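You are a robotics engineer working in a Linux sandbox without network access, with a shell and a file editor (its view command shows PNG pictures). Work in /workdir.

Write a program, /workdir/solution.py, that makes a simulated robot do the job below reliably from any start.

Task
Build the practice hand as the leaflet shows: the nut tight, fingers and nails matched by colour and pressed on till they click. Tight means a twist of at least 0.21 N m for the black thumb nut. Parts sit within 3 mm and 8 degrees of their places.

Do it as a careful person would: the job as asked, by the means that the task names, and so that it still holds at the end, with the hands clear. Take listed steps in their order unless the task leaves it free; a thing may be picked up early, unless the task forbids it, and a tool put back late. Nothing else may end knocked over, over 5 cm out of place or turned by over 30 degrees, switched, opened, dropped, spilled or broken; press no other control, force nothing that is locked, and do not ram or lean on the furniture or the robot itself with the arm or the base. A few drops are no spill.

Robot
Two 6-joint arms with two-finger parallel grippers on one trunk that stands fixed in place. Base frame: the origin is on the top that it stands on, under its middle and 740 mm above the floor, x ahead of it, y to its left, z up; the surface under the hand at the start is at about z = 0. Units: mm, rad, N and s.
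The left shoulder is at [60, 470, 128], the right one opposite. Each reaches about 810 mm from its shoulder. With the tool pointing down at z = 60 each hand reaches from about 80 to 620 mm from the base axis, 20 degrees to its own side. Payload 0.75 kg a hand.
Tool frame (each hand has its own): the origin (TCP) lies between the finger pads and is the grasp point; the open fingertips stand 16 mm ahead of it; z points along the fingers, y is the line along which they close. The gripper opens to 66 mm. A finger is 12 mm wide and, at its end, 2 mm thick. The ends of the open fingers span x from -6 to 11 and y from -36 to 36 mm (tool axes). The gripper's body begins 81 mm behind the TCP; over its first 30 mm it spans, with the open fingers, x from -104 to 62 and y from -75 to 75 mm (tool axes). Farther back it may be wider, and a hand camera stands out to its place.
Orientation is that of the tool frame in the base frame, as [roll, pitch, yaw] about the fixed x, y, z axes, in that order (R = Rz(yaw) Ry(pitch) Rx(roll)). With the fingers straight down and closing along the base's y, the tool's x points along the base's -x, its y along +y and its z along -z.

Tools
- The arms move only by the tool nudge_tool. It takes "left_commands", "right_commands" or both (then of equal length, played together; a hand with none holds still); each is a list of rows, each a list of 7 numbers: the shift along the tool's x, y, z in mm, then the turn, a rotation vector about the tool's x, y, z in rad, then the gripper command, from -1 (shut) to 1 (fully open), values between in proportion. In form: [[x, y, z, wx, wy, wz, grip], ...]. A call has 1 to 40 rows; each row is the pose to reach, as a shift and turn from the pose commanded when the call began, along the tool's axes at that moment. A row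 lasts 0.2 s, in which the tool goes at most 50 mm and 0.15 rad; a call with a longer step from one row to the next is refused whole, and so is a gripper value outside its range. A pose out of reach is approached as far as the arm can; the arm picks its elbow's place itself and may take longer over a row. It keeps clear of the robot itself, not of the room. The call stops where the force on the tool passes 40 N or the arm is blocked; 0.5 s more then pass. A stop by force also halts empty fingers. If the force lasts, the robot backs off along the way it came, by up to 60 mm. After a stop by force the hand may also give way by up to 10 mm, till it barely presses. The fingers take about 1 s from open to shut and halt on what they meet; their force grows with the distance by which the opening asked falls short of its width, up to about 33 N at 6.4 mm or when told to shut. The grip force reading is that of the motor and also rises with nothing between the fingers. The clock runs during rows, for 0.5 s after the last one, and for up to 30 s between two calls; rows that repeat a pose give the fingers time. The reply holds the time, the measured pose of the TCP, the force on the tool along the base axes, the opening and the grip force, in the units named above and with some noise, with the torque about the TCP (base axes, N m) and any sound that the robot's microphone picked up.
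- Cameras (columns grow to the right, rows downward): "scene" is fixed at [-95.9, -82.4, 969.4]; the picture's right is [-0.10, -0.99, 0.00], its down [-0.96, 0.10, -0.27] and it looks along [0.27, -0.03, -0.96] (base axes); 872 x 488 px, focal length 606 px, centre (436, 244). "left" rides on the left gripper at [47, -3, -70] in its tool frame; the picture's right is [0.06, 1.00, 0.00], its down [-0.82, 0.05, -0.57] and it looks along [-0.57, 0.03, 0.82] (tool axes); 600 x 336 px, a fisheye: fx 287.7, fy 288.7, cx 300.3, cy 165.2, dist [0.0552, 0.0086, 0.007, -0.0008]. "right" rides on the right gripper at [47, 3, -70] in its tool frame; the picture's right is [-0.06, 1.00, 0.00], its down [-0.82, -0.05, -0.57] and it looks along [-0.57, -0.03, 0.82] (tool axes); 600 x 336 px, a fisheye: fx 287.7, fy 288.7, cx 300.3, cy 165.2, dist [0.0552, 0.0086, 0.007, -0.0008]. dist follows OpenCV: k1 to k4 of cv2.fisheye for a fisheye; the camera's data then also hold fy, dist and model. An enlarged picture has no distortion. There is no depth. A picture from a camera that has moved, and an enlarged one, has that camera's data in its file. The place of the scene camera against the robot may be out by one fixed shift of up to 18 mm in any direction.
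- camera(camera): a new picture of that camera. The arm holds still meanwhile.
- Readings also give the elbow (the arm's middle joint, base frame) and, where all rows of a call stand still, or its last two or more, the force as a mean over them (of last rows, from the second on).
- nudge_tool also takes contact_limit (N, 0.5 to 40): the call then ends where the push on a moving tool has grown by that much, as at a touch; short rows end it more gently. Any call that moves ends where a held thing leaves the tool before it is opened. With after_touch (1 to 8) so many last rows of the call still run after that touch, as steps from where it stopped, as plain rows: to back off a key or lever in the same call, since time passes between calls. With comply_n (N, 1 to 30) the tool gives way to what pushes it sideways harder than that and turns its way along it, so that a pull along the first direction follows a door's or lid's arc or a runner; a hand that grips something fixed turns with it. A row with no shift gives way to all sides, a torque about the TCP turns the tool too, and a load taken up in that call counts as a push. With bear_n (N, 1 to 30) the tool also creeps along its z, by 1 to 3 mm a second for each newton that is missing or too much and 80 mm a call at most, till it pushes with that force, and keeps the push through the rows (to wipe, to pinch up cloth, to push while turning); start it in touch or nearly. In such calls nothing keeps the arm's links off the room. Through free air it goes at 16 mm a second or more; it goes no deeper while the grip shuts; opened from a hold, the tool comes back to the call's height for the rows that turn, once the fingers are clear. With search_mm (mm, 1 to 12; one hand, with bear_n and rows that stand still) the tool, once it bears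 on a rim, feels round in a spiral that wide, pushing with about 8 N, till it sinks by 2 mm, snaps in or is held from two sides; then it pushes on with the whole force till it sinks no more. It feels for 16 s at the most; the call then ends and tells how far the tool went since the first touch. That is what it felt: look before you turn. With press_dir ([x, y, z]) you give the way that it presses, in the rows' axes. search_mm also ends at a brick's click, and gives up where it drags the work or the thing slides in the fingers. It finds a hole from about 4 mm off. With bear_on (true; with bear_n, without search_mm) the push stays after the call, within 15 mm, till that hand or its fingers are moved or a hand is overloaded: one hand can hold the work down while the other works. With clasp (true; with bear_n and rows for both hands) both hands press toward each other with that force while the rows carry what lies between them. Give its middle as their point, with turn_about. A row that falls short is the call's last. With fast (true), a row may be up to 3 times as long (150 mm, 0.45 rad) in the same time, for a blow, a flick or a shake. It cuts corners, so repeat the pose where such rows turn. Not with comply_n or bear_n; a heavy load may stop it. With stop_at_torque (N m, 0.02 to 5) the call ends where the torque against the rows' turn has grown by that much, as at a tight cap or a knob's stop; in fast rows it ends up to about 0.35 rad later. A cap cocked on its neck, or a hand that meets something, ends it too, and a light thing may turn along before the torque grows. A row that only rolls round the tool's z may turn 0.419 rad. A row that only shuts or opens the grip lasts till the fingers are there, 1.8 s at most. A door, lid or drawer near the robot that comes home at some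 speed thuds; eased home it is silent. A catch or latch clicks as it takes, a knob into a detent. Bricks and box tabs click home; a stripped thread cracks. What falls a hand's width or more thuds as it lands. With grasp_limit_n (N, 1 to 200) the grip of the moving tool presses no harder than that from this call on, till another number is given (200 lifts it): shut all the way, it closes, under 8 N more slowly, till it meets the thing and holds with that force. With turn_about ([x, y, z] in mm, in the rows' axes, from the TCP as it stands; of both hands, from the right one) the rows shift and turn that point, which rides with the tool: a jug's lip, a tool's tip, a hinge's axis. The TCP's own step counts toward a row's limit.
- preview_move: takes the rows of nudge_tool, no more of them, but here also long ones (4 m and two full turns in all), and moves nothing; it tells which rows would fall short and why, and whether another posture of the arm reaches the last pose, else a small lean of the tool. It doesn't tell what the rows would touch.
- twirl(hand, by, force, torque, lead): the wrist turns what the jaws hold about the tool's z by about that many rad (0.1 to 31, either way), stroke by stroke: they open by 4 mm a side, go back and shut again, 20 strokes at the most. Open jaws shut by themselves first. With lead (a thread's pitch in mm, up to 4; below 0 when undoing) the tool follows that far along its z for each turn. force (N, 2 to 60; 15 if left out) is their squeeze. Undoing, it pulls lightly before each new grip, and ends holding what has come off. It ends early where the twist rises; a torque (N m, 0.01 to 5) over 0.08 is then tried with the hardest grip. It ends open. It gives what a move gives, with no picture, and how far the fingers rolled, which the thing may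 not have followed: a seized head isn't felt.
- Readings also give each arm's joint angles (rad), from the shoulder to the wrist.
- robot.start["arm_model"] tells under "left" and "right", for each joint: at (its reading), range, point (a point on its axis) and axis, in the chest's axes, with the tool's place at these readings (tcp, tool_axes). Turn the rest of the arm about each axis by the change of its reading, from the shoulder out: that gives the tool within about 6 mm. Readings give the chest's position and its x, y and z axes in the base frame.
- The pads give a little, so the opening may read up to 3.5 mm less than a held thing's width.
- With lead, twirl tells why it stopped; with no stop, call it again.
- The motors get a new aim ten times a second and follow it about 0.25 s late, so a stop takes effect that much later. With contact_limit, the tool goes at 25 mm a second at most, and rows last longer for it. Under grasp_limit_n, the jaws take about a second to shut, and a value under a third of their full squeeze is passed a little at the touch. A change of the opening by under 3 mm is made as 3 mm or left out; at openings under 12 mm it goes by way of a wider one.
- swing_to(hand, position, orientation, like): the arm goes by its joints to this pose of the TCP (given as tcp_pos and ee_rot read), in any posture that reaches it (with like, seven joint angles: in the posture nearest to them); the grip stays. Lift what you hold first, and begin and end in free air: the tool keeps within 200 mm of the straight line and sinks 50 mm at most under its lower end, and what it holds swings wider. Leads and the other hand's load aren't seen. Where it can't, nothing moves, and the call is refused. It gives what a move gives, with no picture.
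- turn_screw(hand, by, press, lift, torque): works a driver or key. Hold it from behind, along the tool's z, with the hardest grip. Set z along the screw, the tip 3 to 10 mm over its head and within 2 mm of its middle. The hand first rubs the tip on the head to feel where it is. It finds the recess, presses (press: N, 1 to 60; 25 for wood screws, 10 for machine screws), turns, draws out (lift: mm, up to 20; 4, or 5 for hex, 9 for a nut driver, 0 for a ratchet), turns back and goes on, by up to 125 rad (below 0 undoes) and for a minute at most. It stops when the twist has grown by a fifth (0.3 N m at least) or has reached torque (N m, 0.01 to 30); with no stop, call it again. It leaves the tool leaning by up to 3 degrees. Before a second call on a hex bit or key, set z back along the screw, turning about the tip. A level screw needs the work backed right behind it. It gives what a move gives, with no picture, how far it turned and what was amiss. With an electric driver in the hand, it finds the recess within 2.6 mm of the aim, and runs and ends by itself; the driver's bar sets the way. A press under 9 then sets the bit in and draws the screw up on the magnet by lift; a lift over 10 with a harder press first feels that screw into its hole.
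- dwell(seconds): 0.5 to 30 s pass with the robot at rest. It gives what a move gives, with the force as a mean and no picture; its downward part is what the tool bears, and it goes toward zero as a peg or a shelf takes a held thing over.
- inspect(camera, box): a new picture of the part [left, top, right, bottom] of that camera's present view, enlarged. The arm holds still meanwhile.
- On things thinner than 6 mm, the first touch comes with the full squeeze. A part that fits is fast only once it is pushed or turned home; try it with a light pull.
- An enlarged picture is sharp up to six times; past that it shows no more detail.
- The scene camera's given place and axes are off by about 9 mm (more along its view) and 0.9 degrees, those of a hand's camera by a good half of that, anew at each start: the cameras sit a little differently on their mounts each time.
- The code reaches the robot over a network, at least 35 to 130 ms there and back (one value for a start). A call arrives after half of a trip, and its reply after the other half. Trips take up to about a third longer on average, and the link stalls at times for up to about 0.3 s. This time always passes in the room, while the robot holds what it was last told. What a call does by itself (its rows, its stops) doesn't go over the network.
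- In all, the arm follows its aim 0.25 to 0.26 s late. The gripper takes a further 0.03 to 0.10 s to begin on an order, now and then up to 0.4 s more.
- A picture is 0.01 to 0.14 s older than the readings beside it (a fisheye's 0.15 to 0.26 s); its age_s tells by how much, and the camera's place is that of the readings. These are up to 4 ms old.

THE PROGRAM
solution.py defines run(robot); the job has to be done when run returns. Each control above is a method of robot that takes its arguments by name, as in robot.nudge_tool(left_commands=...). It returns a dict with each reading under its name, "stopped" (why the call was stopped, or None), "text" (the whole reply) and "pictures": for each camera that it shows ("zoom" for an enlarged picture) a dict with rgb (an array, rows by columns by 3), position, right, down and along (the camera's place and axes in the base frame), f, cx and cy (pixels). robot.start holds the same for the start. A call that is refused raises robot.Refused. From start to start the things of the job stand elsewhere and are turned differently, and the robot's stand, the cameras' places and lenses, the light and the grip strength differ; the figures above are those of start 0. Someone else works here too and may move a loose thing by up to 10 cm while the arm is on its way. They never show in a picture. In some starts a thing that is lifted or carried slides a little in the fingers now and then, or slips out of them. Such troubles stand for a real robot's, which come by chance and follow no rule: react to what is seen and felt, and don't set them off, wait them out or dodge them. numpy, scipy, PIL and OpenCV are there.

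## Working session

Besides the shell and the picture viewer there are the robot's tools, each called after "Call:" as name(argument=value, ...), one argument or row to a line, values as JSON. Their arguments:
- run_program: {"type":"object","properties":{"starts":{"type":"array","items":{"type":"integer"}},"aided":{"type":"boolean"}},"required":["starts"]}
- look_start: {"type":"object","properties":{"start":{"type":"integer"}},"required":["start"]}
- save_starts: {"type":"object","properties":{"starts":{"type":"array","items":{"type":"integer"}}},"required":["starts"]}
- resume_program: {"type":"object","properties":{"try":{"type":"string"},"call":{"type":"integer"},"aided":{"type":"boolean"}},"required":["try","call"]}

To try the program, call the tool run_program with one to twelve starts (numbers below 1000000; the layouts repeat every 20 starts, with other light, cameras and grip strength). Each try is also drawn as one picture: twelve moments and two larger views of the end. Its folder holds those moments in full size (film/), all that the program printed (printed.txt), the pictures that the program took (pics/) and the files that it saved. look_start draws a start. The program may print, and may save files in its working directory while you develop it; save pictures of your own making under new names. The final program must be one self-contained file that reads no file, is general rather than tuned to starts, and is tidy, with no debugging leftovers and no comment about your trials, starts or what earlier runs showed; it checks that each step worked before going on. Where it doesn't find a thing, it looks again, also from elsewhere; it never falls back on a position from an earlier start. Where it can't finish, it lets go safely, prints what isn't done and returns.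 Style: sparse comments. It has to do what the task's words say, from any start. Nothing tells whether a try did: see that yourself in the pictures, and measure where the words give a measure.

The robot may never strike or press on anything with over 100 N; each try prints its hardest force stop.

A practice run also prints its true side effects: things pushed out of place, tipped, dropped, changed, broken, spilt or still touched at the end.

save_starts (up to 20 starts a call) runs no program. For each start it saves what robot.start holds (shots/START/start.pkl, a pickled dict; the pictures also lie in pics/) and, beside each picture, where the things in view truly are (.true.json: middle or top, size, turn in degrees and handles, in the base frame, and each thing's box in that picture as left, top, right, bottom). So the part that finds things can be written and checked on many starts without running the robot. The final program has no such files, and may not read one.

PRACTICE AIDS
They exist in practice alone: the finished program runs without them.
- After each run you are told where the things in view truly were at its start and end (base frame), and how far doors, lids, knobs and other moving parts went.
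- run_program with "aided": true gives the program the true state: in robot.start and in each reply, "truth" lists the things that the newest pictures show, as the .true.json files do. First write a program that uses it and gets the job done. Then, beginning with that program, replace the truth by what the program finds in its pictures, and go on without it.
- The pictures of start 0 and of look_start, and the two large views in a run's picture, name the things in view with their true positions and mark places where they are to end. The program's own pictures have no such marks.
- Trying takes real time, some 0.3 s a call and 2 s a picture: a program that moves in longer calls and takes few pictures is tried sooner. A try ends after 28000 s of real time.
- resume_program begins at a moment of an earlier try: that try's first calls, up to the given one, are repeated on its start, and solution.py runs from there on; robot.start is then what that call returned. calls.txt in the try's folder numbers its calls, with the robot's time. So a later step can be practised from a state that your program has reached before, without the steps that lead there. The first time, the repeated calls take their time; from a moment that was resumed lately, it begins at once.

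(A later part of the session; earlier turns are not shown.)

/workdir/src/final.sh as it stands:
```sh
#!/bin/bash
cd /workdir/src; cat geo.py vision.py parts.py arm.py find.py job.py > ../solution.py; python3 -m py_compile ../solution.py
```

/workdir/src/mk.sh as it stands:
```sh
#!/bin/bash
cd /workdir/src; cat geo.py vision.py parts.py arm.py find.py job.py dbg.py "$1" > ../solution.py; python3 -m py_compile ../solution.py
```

```bash
cd /workdir; ls; ls src dev; wc -l src/*.py; cat mk.sh final.sh
```

```text
__pycache__
dev
mont.py
pics
runs
shots
solution.py
src
start0
v
dev:
G2.pkl
T1.pkl
T2.pkl
T3.pkl
T4.pkl
T5.pkl
T7.pkl
an1.py
an2.py
an3.py
an4.py
an5.py
base.py
bias.py
blk1.py
bp.py
cal1.py
cal2.py
cal3.py
cal4.py
cal5.py
cal6.py
cal7.py
cam.py
cams.pkl
core.py
devtools.py
e1.py
e2.py
f1.py
g1.py
g2.py
id1.py
id2.py
k1.py
k2.py
k3.py
kin.py
ledge.py
lf.py
lg.py
m1.py
m2.py
m3.py
m4.py
m5.py
m6.py
m7.py
n1.py
n2.py
nl.py
nut1.py
nut2.py
off.py
ov.py
plot.py
pv.py
pyaw.py
r1.py
r2.py
replay.py
rl.py
rl1.py
rl2.py
rl3.py
rp1.py
rp2.py
s1.py
s2.py
s3.py
s4.py
s5.py
sg.py
side.py
sv.py
t1.py
t2.py
t3.py
t4.py
top.py
trace.py

src:
arm.py
arm_v2.py
arm_v3.py
arm_v4.py
arm_v5.py
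arm_v6.py
arm_v7.py
arm_v8.py
dbg.py
final.sh
find.py
find_v5.py
find_v6.py
find_v7.py
find_v8.py
geo.py
geo_v5.py
geo_v6.py
geo_v7.py
geo_v8.py
job.py
job_old.py
job_v2.py
job_v3.py
job_v4.py
job_v5.py
job_v6.py
job_v7.py
job_v8.py
lib.py
mk.sh
parts.py
parts_v5.py
parts_v6.py
parts_v7.py
parts_v8.py
t_all.py
t_blk.py
t_cal.py
t_fin.py
t_id.py
t_id2.py
t_id3.py
t_ins.py
t_nail.py
t_none.py
t_nut.py
t_nut2.py
t_palm.py
t_palm2.py
t_peg.py
t_prs.py
t_pv.py
t_roll.py
t_str.py
t_tip.py
vision.py
vision_v5.py
vision_v6.py
vision_v7.py
vision_v8.py
   273 src/arm.py
   239 src/arm_v2.py
   243 src/arm_v3.py
   253 src/arm_v4.py
   268 src/arm_v5.py
   268 src/arm_v6.py
   273 src/arm_v7.py
   273 src/arm_v8.py
   119 src/dbg.py
   147 src/find.py
   136 src/find_v5.py
   147 src/find_v6.py
   147 src/find_v7.py
   147 src/find_v8.py
   116 src/geo.py
   116 src/geo_v5.py
   116 src/geo_v6.py
   116 src/geo_v7.py
   116 src/geo_v8.py
   690 src/job.py
   343 src/job_old.py
   474 src/job_v2.py
   508 src/job_v3.py
   540 src/job_v4.py
   562 src/job_v5.py
   650 src/job_v6.py
   680 src/job_v7.py
   690 src/job_v8.py
     2 src/lib.py
   163 src/parts.py
   149 src/parts_v5.py
   162 src/parts_v6.py
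   163 src/parts_v7.py
   163 src/parts_v8.py
    30 src/t_all.py
    28 src/t_blk.py
    10 src/t_cal.py
    11 src/t_fin.py
    19 src/t_id.py
    17 src/t_id2.py
    26 src/t_id3.py
    19 src/t_ins.py
     4 src/t_nail.py
     1 src/t_none.py
    10 src/t_nut.py
    13 src/t_nut2.py
    28 src/t_palm.py
     9 src/t_palm2.py
    18 src/t_peg.py
    20 src/t_prs.py
    20 src/t_pv.py
     8 src/t_roll.py
    13 src/t_str.py
    18 src/t_tip.py
   314 src/vision.py
   320 src/vision_v5.py
   314 src/vision_v6.py
   314 src/vision_v7.py
   314 src/vision_v8.py
 11350 totalcat: mk.sh: No such file or directory
cat: final.sh: No such file or directory
```

```bash
cd /workdir/src; cat geo.py vision.py
```

```text
import re
import time

import cv2
import numpy as np
from scipy.optimize import least_squares
from scipy.spatial import ConvexHull
from scipy.spatial.transform import Rotation as Rot

# ---------------------------------------------------------------- geometry

DEG = np.pi / 180


def rotv(v):
    return Rot.from_rotvec(v).as_matrix()


def logr(R):
    return Rot.from_matrix(R).as_rotvec()


def rx(a):
    return rotv([a, 0, 0])


def ry(a):
    return rotv([0, a, 0])


def rz(a):
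    return rotv([0, 0, a])


def pose(R=np.eye(3), p=(0, 0, 0)):
    T = np.eye(4)
    T[:3, :3], T[:3, 3] = R, p
    return T


def shift(x=0., y=0., z=0.):
    return pose(p=(x, y, z))


def flat(x, y, z, yaw=0.):
    return pose(rz(yaw), (x, y, z))


def spun(degrees):
    return pose(rz(degrees * DEG))


def inv(T):
    return pose(T[:3, :3].T, -T[:3, :3].T @ T[:3, 3])


def apply(T, P):
    return np.asarray(P, float) @ T[:3, :3].T + T[:3, 3]


def twist(v):
    return pose(rotv(v[3:]), v[:3])


def untwist(T):
    return np.r_[T[:3, 3], logr(T[:3, :3])]


def yaw_of(T):
    return np.arctan2(T[1, 0] - T[0, 1], T[0, 0] + T[1, 1])


def tilt_of(T):
    return np.arccos(np.clip(T[2, 2], -1, 1))


def wrap(a):
    return (a + np.pi) % (2 * np.pi) - np.pi


def norm(v):
    return float(np.linalg.norm(v))


def unit(v):
    v = np.asarray(v, float)
    return v / np.maximum(np.linalg.norm(v, axis=-1, keepdims=True), 1e-12)


def ring(x, y, z, r, n=24, phase=0.):
    a = phase + np.arange(n) * 2 * np.pi / n
    return np.c_[x + r * np.cos(a), y + r * np.sin(a), np.full(n, z)]


def rect(x, y, z, length, width, r=0., n=4):
    out = []
    for k, (sx, sy) in enumerate(((1, 1), (-1, 1), (-1, -1), (1, -1))):
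        for a in (k + np.linspace(0, 1, n + 1 if r else 1)) * np.pi / 2:
            out.append([x + sx * (length / 2 - r) + r * np.cos(a), y + sy * (width / 2 - r) + r * np.sin(a), z])
    return np.array(out)


def prism(outline, z):
    return np.vstack([outline, np.c_[outline[:, :2], np.full(len(outline), z)]])


def section(x, width, z0, z1, power, y=0.):
    a = (np.arange(20) + .5) * np.pi / 10
    c, s = (np.sign(v) * np.abs(v) ** power for v in (np.cos(a), np.sin(a)))
    return np.c_[np.full(20, x), y + width / 2 * c, (z0 + z1) / 2 + (z1 - z0) / 2 * s]


def turned(R, about):
    return pose(R, np.asarray(about, float) - R @ about)


# ---------------------------------------------------------------- pictures

class Picture:
    def __init__(self, p):
        self.f, self.centre = p["f"], np.array([p["cx"], p["cy"]]) - .5
        self.log = np.log(cv2.GaussianBlur(p["rgb"].astype(np.float32), (0, 0), .8) + 12)
        self.size = np.array(p["rgb"].shape[1::-1])

    def project(self, X):
        return X[..., :2] / np.maximum(X[..., 2:], 1e-3) * self.f + self.centre

    def shows(self, p, border=4):
        return (p > border).all(-1) & (p < self.size - border).all(-1)

    def read(self, p):
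        p = p.astype(np.float32)
        return cv2.remap(self.log, p[..., 0], p[..., 1], cv2.INTER_LINEAR, borderMode=cv2.BORDER_REPLICATE)


class View:
    """Pictures from one camera pose, with the (features, pose) pairs that may stand in their way."""

    def __init__(self, pictures, cam, others=()):
        self.pictures, self.cam, self.others = sorted(pictures, key=lambda p: -p.f), cam, list(others)

    def behind(self, others):
        return View(self.pictures, self.cam, self.others + list(others))

    def colours(self, P):
        X = apply(inv(self.cam), P).reshape(-1, 3)
        out = np.full(X.shape, np.nan, np.float32)
        todo = np.flatnonzero(X[:, 2] > 5)
        for pic in self.pictures:
            p = pic.project(X[todo])
            ok = pic.shows(p, 1)
            p = np.rint(p[ok]).astype(int)
            out[todo[ok]] = pic.log[p[:, 1], p[:, 0]]
            todo = todo[~ok]
        return out.reshape(np.shape(P))


def camera_pose(p):
    return pose(Rot.from_matrix(np.array([p["right"], p["down"], p["along"]]).T).as_matrix(), p["position"])


def fisheye_pixel(c, u, v):
    r = max(np.hypot(u, v), 1e-9)
    t = np.arctan(r)
    d = t * np.polyval([*c["dist"][::-1], 1], t * t) / r
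    return c["cx"] + c["f"] * u * d, c["cy"] + c["fy"] * v * d


def fisheye_ray(c, x, y):
    a, b = (x - c["cx"]) / c["f"], (y - c["cy"]) / c["fy"]
    t = d = max(np.hypot(a, b), 1e-9)
    for _ in range(8):
        t = d / np.polyval([*c["dist"][::-1], 1], t * t)
    return a * np.tan(t) / d, b * np.tan(t) / d


def fisheye_box(c, X):
    """A strip of the fisheye picture whose enlargement, a square, holds the camera-frame points."""
    uv = np.clip(X[:, :2] / np.maximum(X[:, 2:], 5), -1.5, 1.5)
    lo, hi = uv.min(0), uv.max(0)
    u, v = (lo + hi) / 2
    v = np.clip(v, -.58, .58)
    s = min(max(hi[0] - u, hi[1] - v, v - lo[1], .14), 1.6)
    u = np.clip(u, s - 1.65, 1.65 - s)
    x0, x1, y = fisheye_pixel(c, u - s, v)[0], fisheye_pixel(c, u + s, v)[0], fisheye_pixel(c, u, v)[1]
    gain = .7 * c["f"] / (1 + u * u + v * v + s * s)
    for _ in range(14):
        y, x0 = np.clip(y, 5, 331), np.clip(x0, 0, 585)
        x1 = np.clip(x1, x0 + 12, 600)
        box = [x0, y - 5, x1, y + 5]
        P = np.array([fisheye_ray(c, a, b) for a in box[::2] for b in box[1::2]])
        x0 += gain * (u - s - P[:, 0].min())
        x1 += gain * (u + s - P[:, 0].max())
        y += gain * (v - (P[:, 1].min() + P[:, 1].max()) / 2)
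    return [int(round(k)) for k in box]


# ---------------------------------------------------------------- edge fitting

EDGE_FLOOR = .04


class Feature:
    """A flat loop, or the outline of a convex solid. Outward across its edge, tone . log(rgb) rises;
    blend is the weight of a change of any kind. Without a tone it only hides things.
    bore is the radius of a hole that goes from the loop right through the part."""

    def __init__(self, name, verts, tone=None, solid=True, step=1.5, sigma=.08, keep=None, blend=0., bore=0.):
        self.name, self.verts, self.tone, self.solid = name, np.asarray(verts, float), tone, solid
        self.step, self.sigma, self.keep, self.blend, self.bore = step, sigma, keep, blend, bore
        self.planes = np.unique(ConvexHull(self.verts).equations.round(5), axis=0) if solid else None

    def moved(self, T):
        keep = self.keep and (lambda P: self.keep(apply(inv(T), P)))
        return Feature(self.name, apply(T, self.verts), self.tone, self.solid, self.step, self.sigma, keep, self.blend)

    def outline(self, T):
        """Vertices in clockwise order in the picture, for the part at T in the camera's frame."""
        X = apply(T, self.verts)
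        d = unit(X.mean(0))
        if (X @ d).min() < 1:
            return None
        if not self.solid:
            facing = unit(np.cross(X - X[0], np.roll(X, -1, 0) - X[0]).sum(0)) @ d < -.15
            return self.verts[::-1] if facing else None
        a = unit(np.cross([0, 1, .01], d))
        return self.verts[ConvexHull(np.c_[X @ a, X @ np.cross(d, a)] / (X @ d)[:, None]).vertices]

    def samples(self, T):
        V = None if self.tone is None else self.outline(T)
        if V is None:
            return np.zeros((0, 3)), np.zeros((0, 3))
        P, along = walk(V, self.step)
        ok = self.keep(P) if self.keep else slice(None)
        return P[ok], along[ok]


def walk(V, step):
    sides = np.roll(V, -1, 0) - V
    ends = np.r_[0, np.cumsum(np.linalg.norm(sides, axis=1))]
    n = max(int(ends[-1] / step), 6)
    s = (np.arange(n) + .5) * ends[-1] / n
    k = np.searchsorted(ends, s) - 1
    return V[k] + unit(sides[k]) * (s - ends[k])[:, None], unit(sides[k])


def hidden(X, things, margin=.4, skip=None):
    """Which camera-frame points lie behind a solid of the (features, pose) pairs, or in line with a jaw."""
    out = np.zeros(len(X), bool)
    near = 1 - (4 * margin + .5) / np.linalg.norm(X, axis=1)
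    for feats, T in things:
        back = inv(T)
        eye, P = back[:3, 3], apply(back, X)
        blocked = np.ones(len(X), bool)
        for f in (f for f in feats if f.bore):
            middle = f.verts.mean(0)
            passes = [eye + (P - eye) * np.minimum((z - eye[2]) / (P[:, 2:] - eye[2] - 1e-9), 1) for z in (0, middle[2])]
            blocked &= np.linalg.norm((passes - middle)[..., :2], axis=2).max(0) > f.bore - margin
        for f in feats:
            if f.solid and f is not skip:
                a = f.planes[:, :3] @ eye + f.planes[:, 3] - margin
                b = (P - eye) @ f.planes[:, :3].T
                t = -a / np.where(np.abs(b) < 1e-9, 1e-9, b)
                enter = np.where(b < 0, t, 0).max(1)
                out |= blocked & (enter < np.where(b >= 0, t, np.inf).min(1)) & (enter < near + (f.name == "jaw"))
    return out


def sample_edges(view, feats, T, margin):
    """Rows of: point, direction, tone, blend, sigma and feature number, for the edges in sight."""
    back = inv(view.cam)
    rows = [np.zeros((0, 12))]
    for k, f in enumerate(feats):
        P, along = f.samples(back @ T)
        if len(P):
            ok = ~hidden(apply(back @ T, P), [(feats, back @ T)], .1, f)
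            rows.append(np.c_[P, along, np.tile([*f.tone, f.blend, f.sigma, k], (len(P), 1))][ok])
    S = np.vstack(rows)
    X = apply(back @ T, S[:, :3])
    return S[(X[:, 2] > 10) & ~hidden(X, [(f, back @ U) for f, U in view.others], margin)]


def response(slope, S):
    return np.einsum("nsc,nc->ns", slope, S[:, 6:9]) + S[:, 9:10] * np.sqrt(np.square(slope).mean(2))


def find_edges(view, S, T, reach):
    """Searches across each sampled edge, reach mm either way; gives the plane through the eye and what it finds."""
    T = inv(view.cam) @ T
    X, X2 = apply(T, S[:, :3]), apply(T, S[:, :3] + .1 * S[:, 3:6])
    n = len(X)
    plane, strength, grain, seen = np.zeros((n, 3)), np.zeros(n), np.ones(n), np.zeros(n, bool)
    for pic in view.pictures:
        k = np.flatnonzero(pic.shows(pic.project(X)) & ~seen)
        if len(k) == 0:
            continue
        seen[k] = True
        p = pic.project(X[k])
        t = unit(pic.project(X2[k]) - p)
        out = np.c_[t[:, 1], -t[:, 0]]
        m = unit(np.cross(X[k], X2[k]))
        px_mm = pic.f / X[k, 2] / np.hypot(m[:, 0], m[:, 1])
        span = np.maximum(reach * px_mm, 2.5)
        half = int(np.clip(span.max(), 5, 24))
        step = np.maximum(span / half, .5)
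        line = p[:, None] + (np.arange(-half - 2, half + 3) * step[:, None])[..., None] * out[:, None]
        profile = sum(pic.read(line + a * t[:, None]) for a in (-1.5, 0, 1.5)) / 3
        slope = (profile[:, 2:] - profile[:, :-2]) / np.minimum(step, 1.5)[:, None, None]
        g = response(slope, S[k])
        peak = np.where((g[:, 1:-1] >= g[:, :-2]) & (g[:, 1:-1] >= g[:, 2:]), g[:, 1:-1], 0)
        places, r = np.arange(-half, half + 1), np.arange(len(k))
        best = np.argmax(peak * np.exp(-.7 * (places / half) ** 2), 1)
        # the logarithm finds an edge in any light, but shifts it toward the dark side
        g = response(slope * np.exp(profile[:, 1:-1] - profile[r, best + 2, None]), S[k])
        top = np.argmax(np.where(np.abs(places + half - best[:, None]) * step[:, None] <= 2, g[:, 1:-1], -9), 1)
        a, b, c = g[r, top], g[r, top + 1], g[r, top + 2]
        d = (top - half + np.clip((c - a) / np.maximum(2 * (2 * b - a - c), 1e-6), -.5, .5)) * step
        q = (p + d[:, None] * out - pic.centre) / pic.f
        plane[k] = unit(np.c_[out, -(q * out).sum(1)])
        strength[k], grain[k] = peak[r, best], np.maximum(step / 2, 1) / px_mm
    return plane @ view.cam[:3, :3].T, strength, grain, seen


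class Fit:
    def __init__(self, T, names, good):
        self.T, self.names, self.good = T, names, good

    def count(self, *names):
        return int(self.good[np.isin(self.names, names)].sum() if names else self.good.sum())

    def share(self, *names):
        return self.count(*names) / max(np.isin(self.names, names).sum() if names else len(self.names), 6)


def fit(view, feats, T, prior, reach=3., centre=None, pivot=(0, 0, 0)):
    """Refines a part's pose T. prior: sigmas (mm, degrees) of the pivot about the pose centre, in the part's axes."""
    A = np.eye(6)
    A[:3, 3:] = np.cross(np.eye(3), pivot).T
    W0 = A.T @ np.diag(1 / np.square(np.r_[prior[:3], np.multiply(prior[3:], DEG)])) @ A
    centre = T if centre is None else centre
    reaches = [reach, reach]
    while reaches[-1] > .5:
        reaches.append(max(reaches[-1] * .55, .5))
    for reach in reaches + [.5]:
        S = sample_edges(view, feats, T, .3 + reach / 3)
        *edges, seen = find_edges(view, S, T, reach)
        S, m, strength, grain = (a[seen] for a in (S, *edges))
        P, level = S[:, :3], m @ view.cam[:3, 3]
        sigma, trust = np.hypot(S[:, 10], .35 * grain), np.clip(strength / EDGE_FLOOR - 1, 0, 1)
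        for cut in (2 * reach, reach, reach * .6, reach * .4):
            e = (apply(T, P) * m).sum(1) - level
            w = trust * np.clip(1 - (e / np.maximum(cut, 3 * sigma)) ** 2, 0, 1) ** 2 / (sigma ** 2 + (reach / 10) ** 2)
            local = m @ T[:3, :3]
            J = np.c_[local, np.cross(P, local)]
            H = J.T @ (J * w[:, None]) / 4 + W0
            T = T @ twist(-np.linalg.solve(H, J.T @ (w * e) / 4 + W0 @ untwist(inv(centre) @ T)))
    names = np.array([f.name for f in feats])[S[:, 11].astype(int)]
    return Fit(T, names, (trust > .3) & (np.abs(e) < 2.5 * sigma))


# ---------------------------------------------------------------- coarse search

RANDOM = np.random.default_rng(0)


def probes(loop, gap, tone, n, weight=1., blend=0.):
    """Rows of: point inside, point outside, tone, blend and weight, round an anticlockwise flat loop."""
    P, along = walk(loop, np.linalg.norm(np.roll(loop, -1, 0) - loop, axis=1).sum() / (n + .5))
    out = np.cross(along, [0, 0, 1]) * gap
    return np.c_[P - out, P + out, np.tile([*tone, blend, weight / len(P)], (len(P), 1))]


def contrast(view, rows, poses):
    """How well the probes match at each pose, from -1 to 1."""
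    out = []
    for k in range(0, len(poses), 2000):
        T = poses[k:k + 2000]
        a, b = (view.colours(P @ T[:, :3, :3].transpose(0, 2, 1) + T[:, None, :3, 3]) for P in (rows[:, :3], rows[:, 3:6]))
        c = np.nan_to_num(response((b - a).transpose(1, 0, 2), rows))
        out.append(rows[:, 10] @ np.tanh(c / .25) / rows[:, 10].sum())
    return np.concatenate(out)


def scatter(sigma, n, about=(0, 0, 0)):
    v = RANDOM.normal(size=(n, 6)) * np.r_[sigma[:3], np.multiply(sigma[3:], DEG)]
    v[0] = 0
    D = np.tile(np.eye(4), (n, 1, 1))
    D[:, :3, :3] = Rot.from_rotvec(v[:, 3:]).as_matrix()
    D[:, :3, 3] = v[:, :3] + about - D[:, :3, :3] @ np.asarray(about, float)
    return D


def best_poses(view, rows, poses, count, apart):
    """Numbers of the best matching poses that differ from each other."""
    score = contrast(view, rows, poses)
    order = np.argsort(-score)[:600]
    marks = rows[::max(len(rows) // 6, 1), :3] @ poses[order, :3, :3].transpose(0, 2, 1) + poses[order, None, :3, 3]
    out = []
    while len(order) and len(out) < count:
        out.append(order[0])
        far = np.linalg.norm(marks - marks[0], axis=2).max(1) > apart
        order, marks = order[far], marks[far]
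    return out


def polish(view, rows, T, sigma, about):
    for scale in (1, .6, .35):
        poses = T @ scatter(np.multiply(sigma, scale), 250, about)
        poses = poses[np.argsort(-contrast(view, rows, poses))[:8]]
        T = poses[0] @ twist(np.mean([untwist(inv(poses[0]) @ U) for U in poses], 0))
    return T


def round_spots(view, area, z, radius, tone):
    """Middles of round patches at height z, the clearest first; area is x0, x1, y0, y1."""
    xs, ys = np.meshgrid(np.arange(*area[:2]), np.arange(*area[2:]))
    level = np.einsum("yxc,c->yx", view.colours(np.stack([xs, ys, np.full(xs.shape, z)], -1)), tone)
    pad, gap = int(radius * 1.5 + 3), max(1.5, .3 * radius)
    level = np.pad(level, pad, constant_values=np.nan)
    score = np.zeros(xs.shape, np.float32)
    for d in ring(0, 0, 0, 1, 12):
        (i, j), (k, m) = (pad + np.rint(d[1::-1] * r).astype(int) for r in (radius - gap, radius + gap))
        c = level[k:k + xs.shape[0], m:m + xs.shape[1]] - level[i:i + xs.shape[0], j:j + xs.shape[1]]
        score += np.tanh(np.nan_to_num(c) / .3)
    score = cv2.GaussianBlur(score, (0, 0), .8)
    peaks = np.argwhere((score >= cv2.dilate(score, np.ones((7, 7), np.uint8))) & (score > 1.5))
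    i, j = peaks[np.argsort(-score[tuple(peaks.T)])].T
    return np.c_[xs[i, j], ys[i, j], np.full(len(i), z)]
```

```bash
cd /workdir/src; cat parts.py
```

```text
# ---------------------------------------------------------------- the parts (mm, each in its own frame)

DARK, LIGHT, SKIN, ROSY, NONE = (1 / 3,) * 3, (-1 / 3,) * 3, (-.6, 0, .6), (-1, 2, -1), (0, 0, 0)
TONES = {"blue": (.6, 0, -.6), "green": (.5, -.7, .2), "yellow": (0, -.7, .7), "orange": (-.6, 0, .6),
         "pink": (-.5, 1, -.5)}
HUES = dict(zip(TONES, (208, 105, 60, 22, 330)))
PEGS = {c: flat(x, y, 0, a * DEG) for c, (x, y, a) in zip(TONES, (
    (-47.1, 48, 122), (-106.5, 35.35, 156), (-113.25, 12.1, 172), (-113.25, -12.1, 188), (-106.5, -35.35, 204)))}
SLOT_AT = dict(zip(TONES, (38, 54, 63, 57, 40)))
FINGER_WIDTH = dict(zip(TONES, (18.3, 16.7, 16.7, 16.3, 15.1)))
POSTS = ((-86, 20, 37.7), (-86, -20, 37.7), (-66.7, 79.4, 41.7), (-154.9, 56.9, 41.7), (-174.5, 20.8, 41.7),
         (-168.6, -19.85, 41.7), (-142.1, -51.2, 41.7))
PIN, BOARD_TOP, PLATE_TOP, WASHER_RAIL, NAIL_STAND = -37, 8, 18, 16, 22
STUD_TOP, NUT_SEAT, THREAD, PITCH = 80, 62, 7.5, 1.25
AXIS = np.array([0, 0, 8.3])
ROLLS = [turned(rx(a * DEG), AXIS) for a in (0, 90, 180, 270)]


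class Part:
    """features: what is fitted; probes, marks: what is searched for; keys: features that must match;
    period: the turn after which it looks the same; width, opening, leeway: of the jaws, to hold, take and let go of it;
    home: its place in its parent's frame; rise: how far over that it first meets stud, peg or slot."""

    def __init__(self, name, features, probes, marks, keys, period=360, width=0, parent=None, home=None, rise=0, colour=None):
        self.name, self.features, self.probes, self.marks = name, features, np.vstack(probes), marks
        self.keys, self.period, self.width = keys, period * DEG, width
        self.opening, self.leeway = min(width + 14, 66), width + (7.5 if colour else 12)
        self.parent, self.home, self.rise, self.colour = parent, home, rise, colour
        V = np.vstack([f.verts for f in features])
        self.hull = V[ConvexHull(V).vertices]
        self.middle = (V.min(0) + V.max(0)) / 2
        self.size = np.linalg.norm(V - self.middle, axis=1).max()

    def match(self, result):
        return np.prod([result.share(*key.split()) for key in self.keys]) ** (1 / len(self.keys))


def hole(x, z, r, tone=DARK, blend=0.):
    return Feature("hole", ring(x, 0, z, r), tone, False, 1, blend=blend, bore=r)


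def make_plate():
    edge = rect(-84.5, 0, 17.6, 235, 190, 19.8)
    F = [Feature("edge", prism(edge, BOARD_TOP), DARK, step=4, sigma=.15)]
    for x, y, z in POSTS:
        F += [Feature("post", prism(ring(x, y, z - .5, 4.5, 20), 16), DARK, step=2, sigma=.15,
                      keep=lambda P, z=z: (P[:, 2] > 19) & (P[:, 2] < z - 2)),
              Feature("top", ring(x, y, z, 3.5, 20), LIGHT, False, 2, .2)]
    for x, top, dark, r in ((0, STUD_TOP, 52, 3), (PIN, 61, 48, 2.4)):
        F += [Feature("post", prism(ring(x, 0, top - 1, 4, 20), 16), DARK, step=2, sigma=.15,
                      keep=lambda P, z=dark: (P[:, 2] > 19) & (P[:, 2] < z)),
              Feature("stud" if x == 0 else "pin", ring(x, 0, top, r), LIGHT, False, .6)]
    return Part("plate", F, [probes(rect(-84.5, 0, 14, 235, 190, 20), gap, DARK, 36) for gap in (5, 14)], [],
                ["edge", "post top"])


def make_block():
    pink = TONES["pink"]
    F = [Feature("edge", prism(rect(0, 0, 19.9, 73.8, 45.8), .1), pink, step=2)]
    F += [hole(x, 20, 4.6) for x in (-18.5, 18.5)]
    P = [probes(rect(0, 0, 13, 74, 46), 6, pink, 24, 2)] + [probes(ring(x, 0, 20, 4.6), 2.5, DARK, 6) for x in (-18.5, 18.5)]
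    return Part("pink block", F, P, [((18.5, 0, 20), 4.6, DARK), ((0, 0, 16), 29, pink)], ["edge", "hole"],
                180, 46, PLATE, shift(PIN / 2, 0, PLATE_TOP), 62)


def make_palm():
    back = [section(x, w, 0, h, .12, y) for x, y, w, h in
            ((-10, 0, 55, 22), (-55, -2.3, 73.4, 17.5), (-90, -.3, 80.4, 16.9), (-98, 0, 67, 16.8), (-103.3, 0, 23.6, 16.5))]
    wrist = [section(20.7, 35, 3.3, 18.7, .12), section(15.7, 48.3, 0, 22, .12), section(-12, 50.4, 0, 22, .12)]
    F = [hole(0, 22, 4.55), hole(PIN, 22, 4.55),
         Feature("edge", np.vstack(wrist), SKIN, step=2, sigma=.4, keep=lambda P: P[:, 0] > -3),
         Feature("edge", np.vstack(back), SKIN, step=3, sigma=.4,
                 keep=lambda P: (P[:, 0] < -57) | ((P[:, 1] < 0) & (P[:, 0] < -14))),
         Feature("ball", prism(np.array([[-50, 30, 0], [-31, 44, 0], [-8, 25, 0], [-30, 10, 0]]), 18))]
    P = [probes(ring(x, 0, 22, 4.5), 2.5, DARK, 6, 1.5) for x in (0, PIN)]
    for c, T in PEGS.items():
        peg = np.vstack([rect(0, 0, 10.7, 6.4, 3.5, .2, 2), prism(rect(0, 0, 10.2, 7.4, 4.5, .6, 2), 3.7)])
        F += [Feature("peg", peg, TONES[c], step=.8, keep=lambda P: P[:, 2] > 4.7).moved(T),
              Feature("tab", prism(rect(-.2, 0, 3.7, 24, 12.6, .8, 2), 0), SKIN, sigma=.2, keep=lambda P: P[:, 0] > 0).moved(T)]
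        P.append(probes(apply(T, rect(0, 0, 8, 8, 6)), 2.5, TONES[c], 6))
    return Part("palm", F, P, [((x, 0, 22), 4.5, DARK) for x in (0, PIN)], ["hole", "peg"],
                360, 50, PLATE, shift(z=38), 42)


def make_washer():
    F = [Feature("edge", prism(ring(0, 0, 2, 11, 36), 0), NONE, step=1.2, blend=1),
         hole(0, 2, 4.3, NONE, 1)]
    P = [probes(ring(0, 0, 2, r), 2, NONE, n, blend=1) for r, n in ((11, 12), (4.3, 8))]
    return Part("washer", F, P, [((0, 0, 2), r, tone) for r in (11, 4.3) for tone in (LIGHT, DARK)], ["edge", "hole"],
                0, 22, PLATE, shift(z=60), 20)


def make_nut():
    F = [Feature("edge", prism(ring(0, 0, 15, 15, 12), 5), np.multiply(DARK, .5), blend=.6),
         Feature("face", ring(0, 0, 15, 15, 12), NONE, False, 2, blend=1),
         hole(0, 15, 4.3, np.multiply(DARK, .5), .8), Feature("hub", prism(ring(0, 0, 5, 8, 12), 0))]
    P = [probes(ring(0, 0, 10.5, 15.3), 5, DARK, 16, 2), probes(ring(0, 0, 15, 4.3), 2, DARK, 8)]
    return Part("thumb nut", F, P, [((0, 0, 10.5), 15.3, DARK)], ["edge", "hole"],
                30, 29, PLATE, shift(z=NUT_SEAT + THREAD), STUD_TOP - NUT_SEAT - THREAD)


def make_finger(c):
    s, w = SLOT_AT[c], FINGER_WIDTH[c]
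    body = [section(x, k * w, z0, z1, .66) for x, k, z0, z1 in
            ((-8.6, .75, 2.1, 14.8), (-6.1, 1, 0, 16.6), (s / 2, 1.02, 0, 16.3), (s - 10, .95, 0, 14.3))]
    tip = [section(s + x, k * w, z0, z1, .66) for x, k, z0, z1 in
           ((-12, .95, 0, 12), (4, .94, 0, 12), (8.5, .83, .7, 11.3), (11.7, .43, 3.5, 9.2))]
    F = [Feature("dot", ring(0, 0, 16.8, 3.95), np.multiply(TONES[c], .7), False, 1, blend=.4),
         Feature("slot", rect(s, 0, 12, 8.58, 4.55), DARK, False, 1, blend=.3),
         Feature("edge", np.vstack(body), SKIN, sigma=.3, keep=lambda P: P[:, 0] < s - 12),
         Feature("edge", np.vstack(tip), SKIN, sigma=.3, keep=lambda P: P[:, 0] > s - 6)]
    P = [probes(ring(0, 0, 16.8, 4), 2, TONES[c], 8), probes(rect(s, 0, 12, 8.4, 4.4), 2, DARK, 8),
         probes(rect(s / 2 + 1.5, 0, 9, s + 21, w + 1, 6), 3.5, SKIN, 16)]
    return Part(c + " finger", F, P, [((0, 0, 16.8), 4, TONES[c]), ((s, 0, 12), 3.2, DARK)], ["dot", "slot"],
                360, w, PALM, shift(z=4) @ PEGS[c], 6.7, c)


def make_rolled(finger):
    """A finger on its side or back, where little shows but its outline and the orange hue of its skin."""
    s, tone = SLOT_AT[finger.colour], np.add(SKIN, ROSY) * .6
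    F = [Feature("edge", f.verts, tone, sigma=.3, keep=f.keep, blend=.5) if f.solid else f for f in finger.features]
    F.append(Feature("slot", rect(0, 0, 0, 8.4, 5)[::-1], DARK, False, 1))
    P = [probes(rect(s / 2 + 1.5, 0, AXIS[2], s + 21, 16, 6), 3, tone, 28, blend=.2)]
    ends = [(AXIS + [x, 0, 0], 9, np.dot((1, .6, .5), (ROSY, SKIN, LIGHT))) for x in (0, s + 3)]
    return Part(finger.name, F, P, ends, ["edge dot slot"], 360, 16.5, colour="orange")


def make_nail(finger):
    c, V, a = finger.colour, [], np.linspace(0, np.pi, 15)
    for x in (0, .15, .5, 1, 1.7, 2.5, 3.7, 5, 6.5, 8, 10, 12, 14, 17, 29.4):
        wide, high = ((1 - (1 - min(x / r, 1)) ** e + 1e-4) ** (1 / e) for r, e in ((17, 2.36), (20, 3.3)))
        y = (8 - .015 * max(x - 13, 0)) * wide * np.sign(np.cos(a)) * np.abs(np.cos(a)) ** .75
        z = 5.6 * high * np.abs(np.sin(a)) ** 1.6
        V.append(np.c_[x - 8.8 + .23 * z * (x > 29), y, z])
    V = np.vstack(V)
    rim = V[ConvexHull(V[:, :2]).vertices] * [1, 1, 0] + [0, 0, 2]
    return Part(c + " nail", [Feature("edge", V, np.multiply(TONES[c], .6), step=1, blend=.5)],
                [probes(rim, gap, TONES[c], 20) for gap in (1.5, 3)], [((6, 0, 3), 12, TONES[c])], ["edge"],
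                360, 15.8, finger, shift(SLOT_AT[c], 0, 12), 6, c)


def jaws(width, tone=DARK):
    """The gripper as its own camera sees it, in the tool's frame."""
    tip = [[x, y, 17] for x in (-2.54, 7.63) for y in (0, 1.65)]
    end = [[x, y, -13] for x in (-12.87, 13.51) for y in (2.9, 15.14)]
    wedge = tip + [np.multiply(b, 2) - a for a, b in zip(tip, end)]
    root = [[x, y, z] for x in (-28, 26) for y in (7, 44) for z in (-30, -80)]
    F = [Feature("rail", prism(rect(-42, 0, -76, 124, 200), -110))]
    for side in (-1, 1):
        a, b, c = ((np.array(V, float) + [0, width / 2 - .1, 0]) * [1, side, 1] for V in (tip + end, wedge, root))
        F += [Feature("jaw%d" % side, a, tone, step=.7, keep=lambda P: P[:, 2] > -8)] if tone else \
            [Feature("jaw", b), Feature("jaw", c)]
    return F


PLATE = make_plate()
BLOCK, PALM, WASHER, NUT = make_block(), make_palm(), make_washer(), make_nut()
FINGERS = [make_finger(c) for c in TONES]
NAILS = [make_nail(f) for f in FINGERS]
ROLLED = {f: make_rolled(f) for f in FINGERS}
ORDER = [BLOCK, PALM, WASHER, NUT] + FINGERS + NAILS
```

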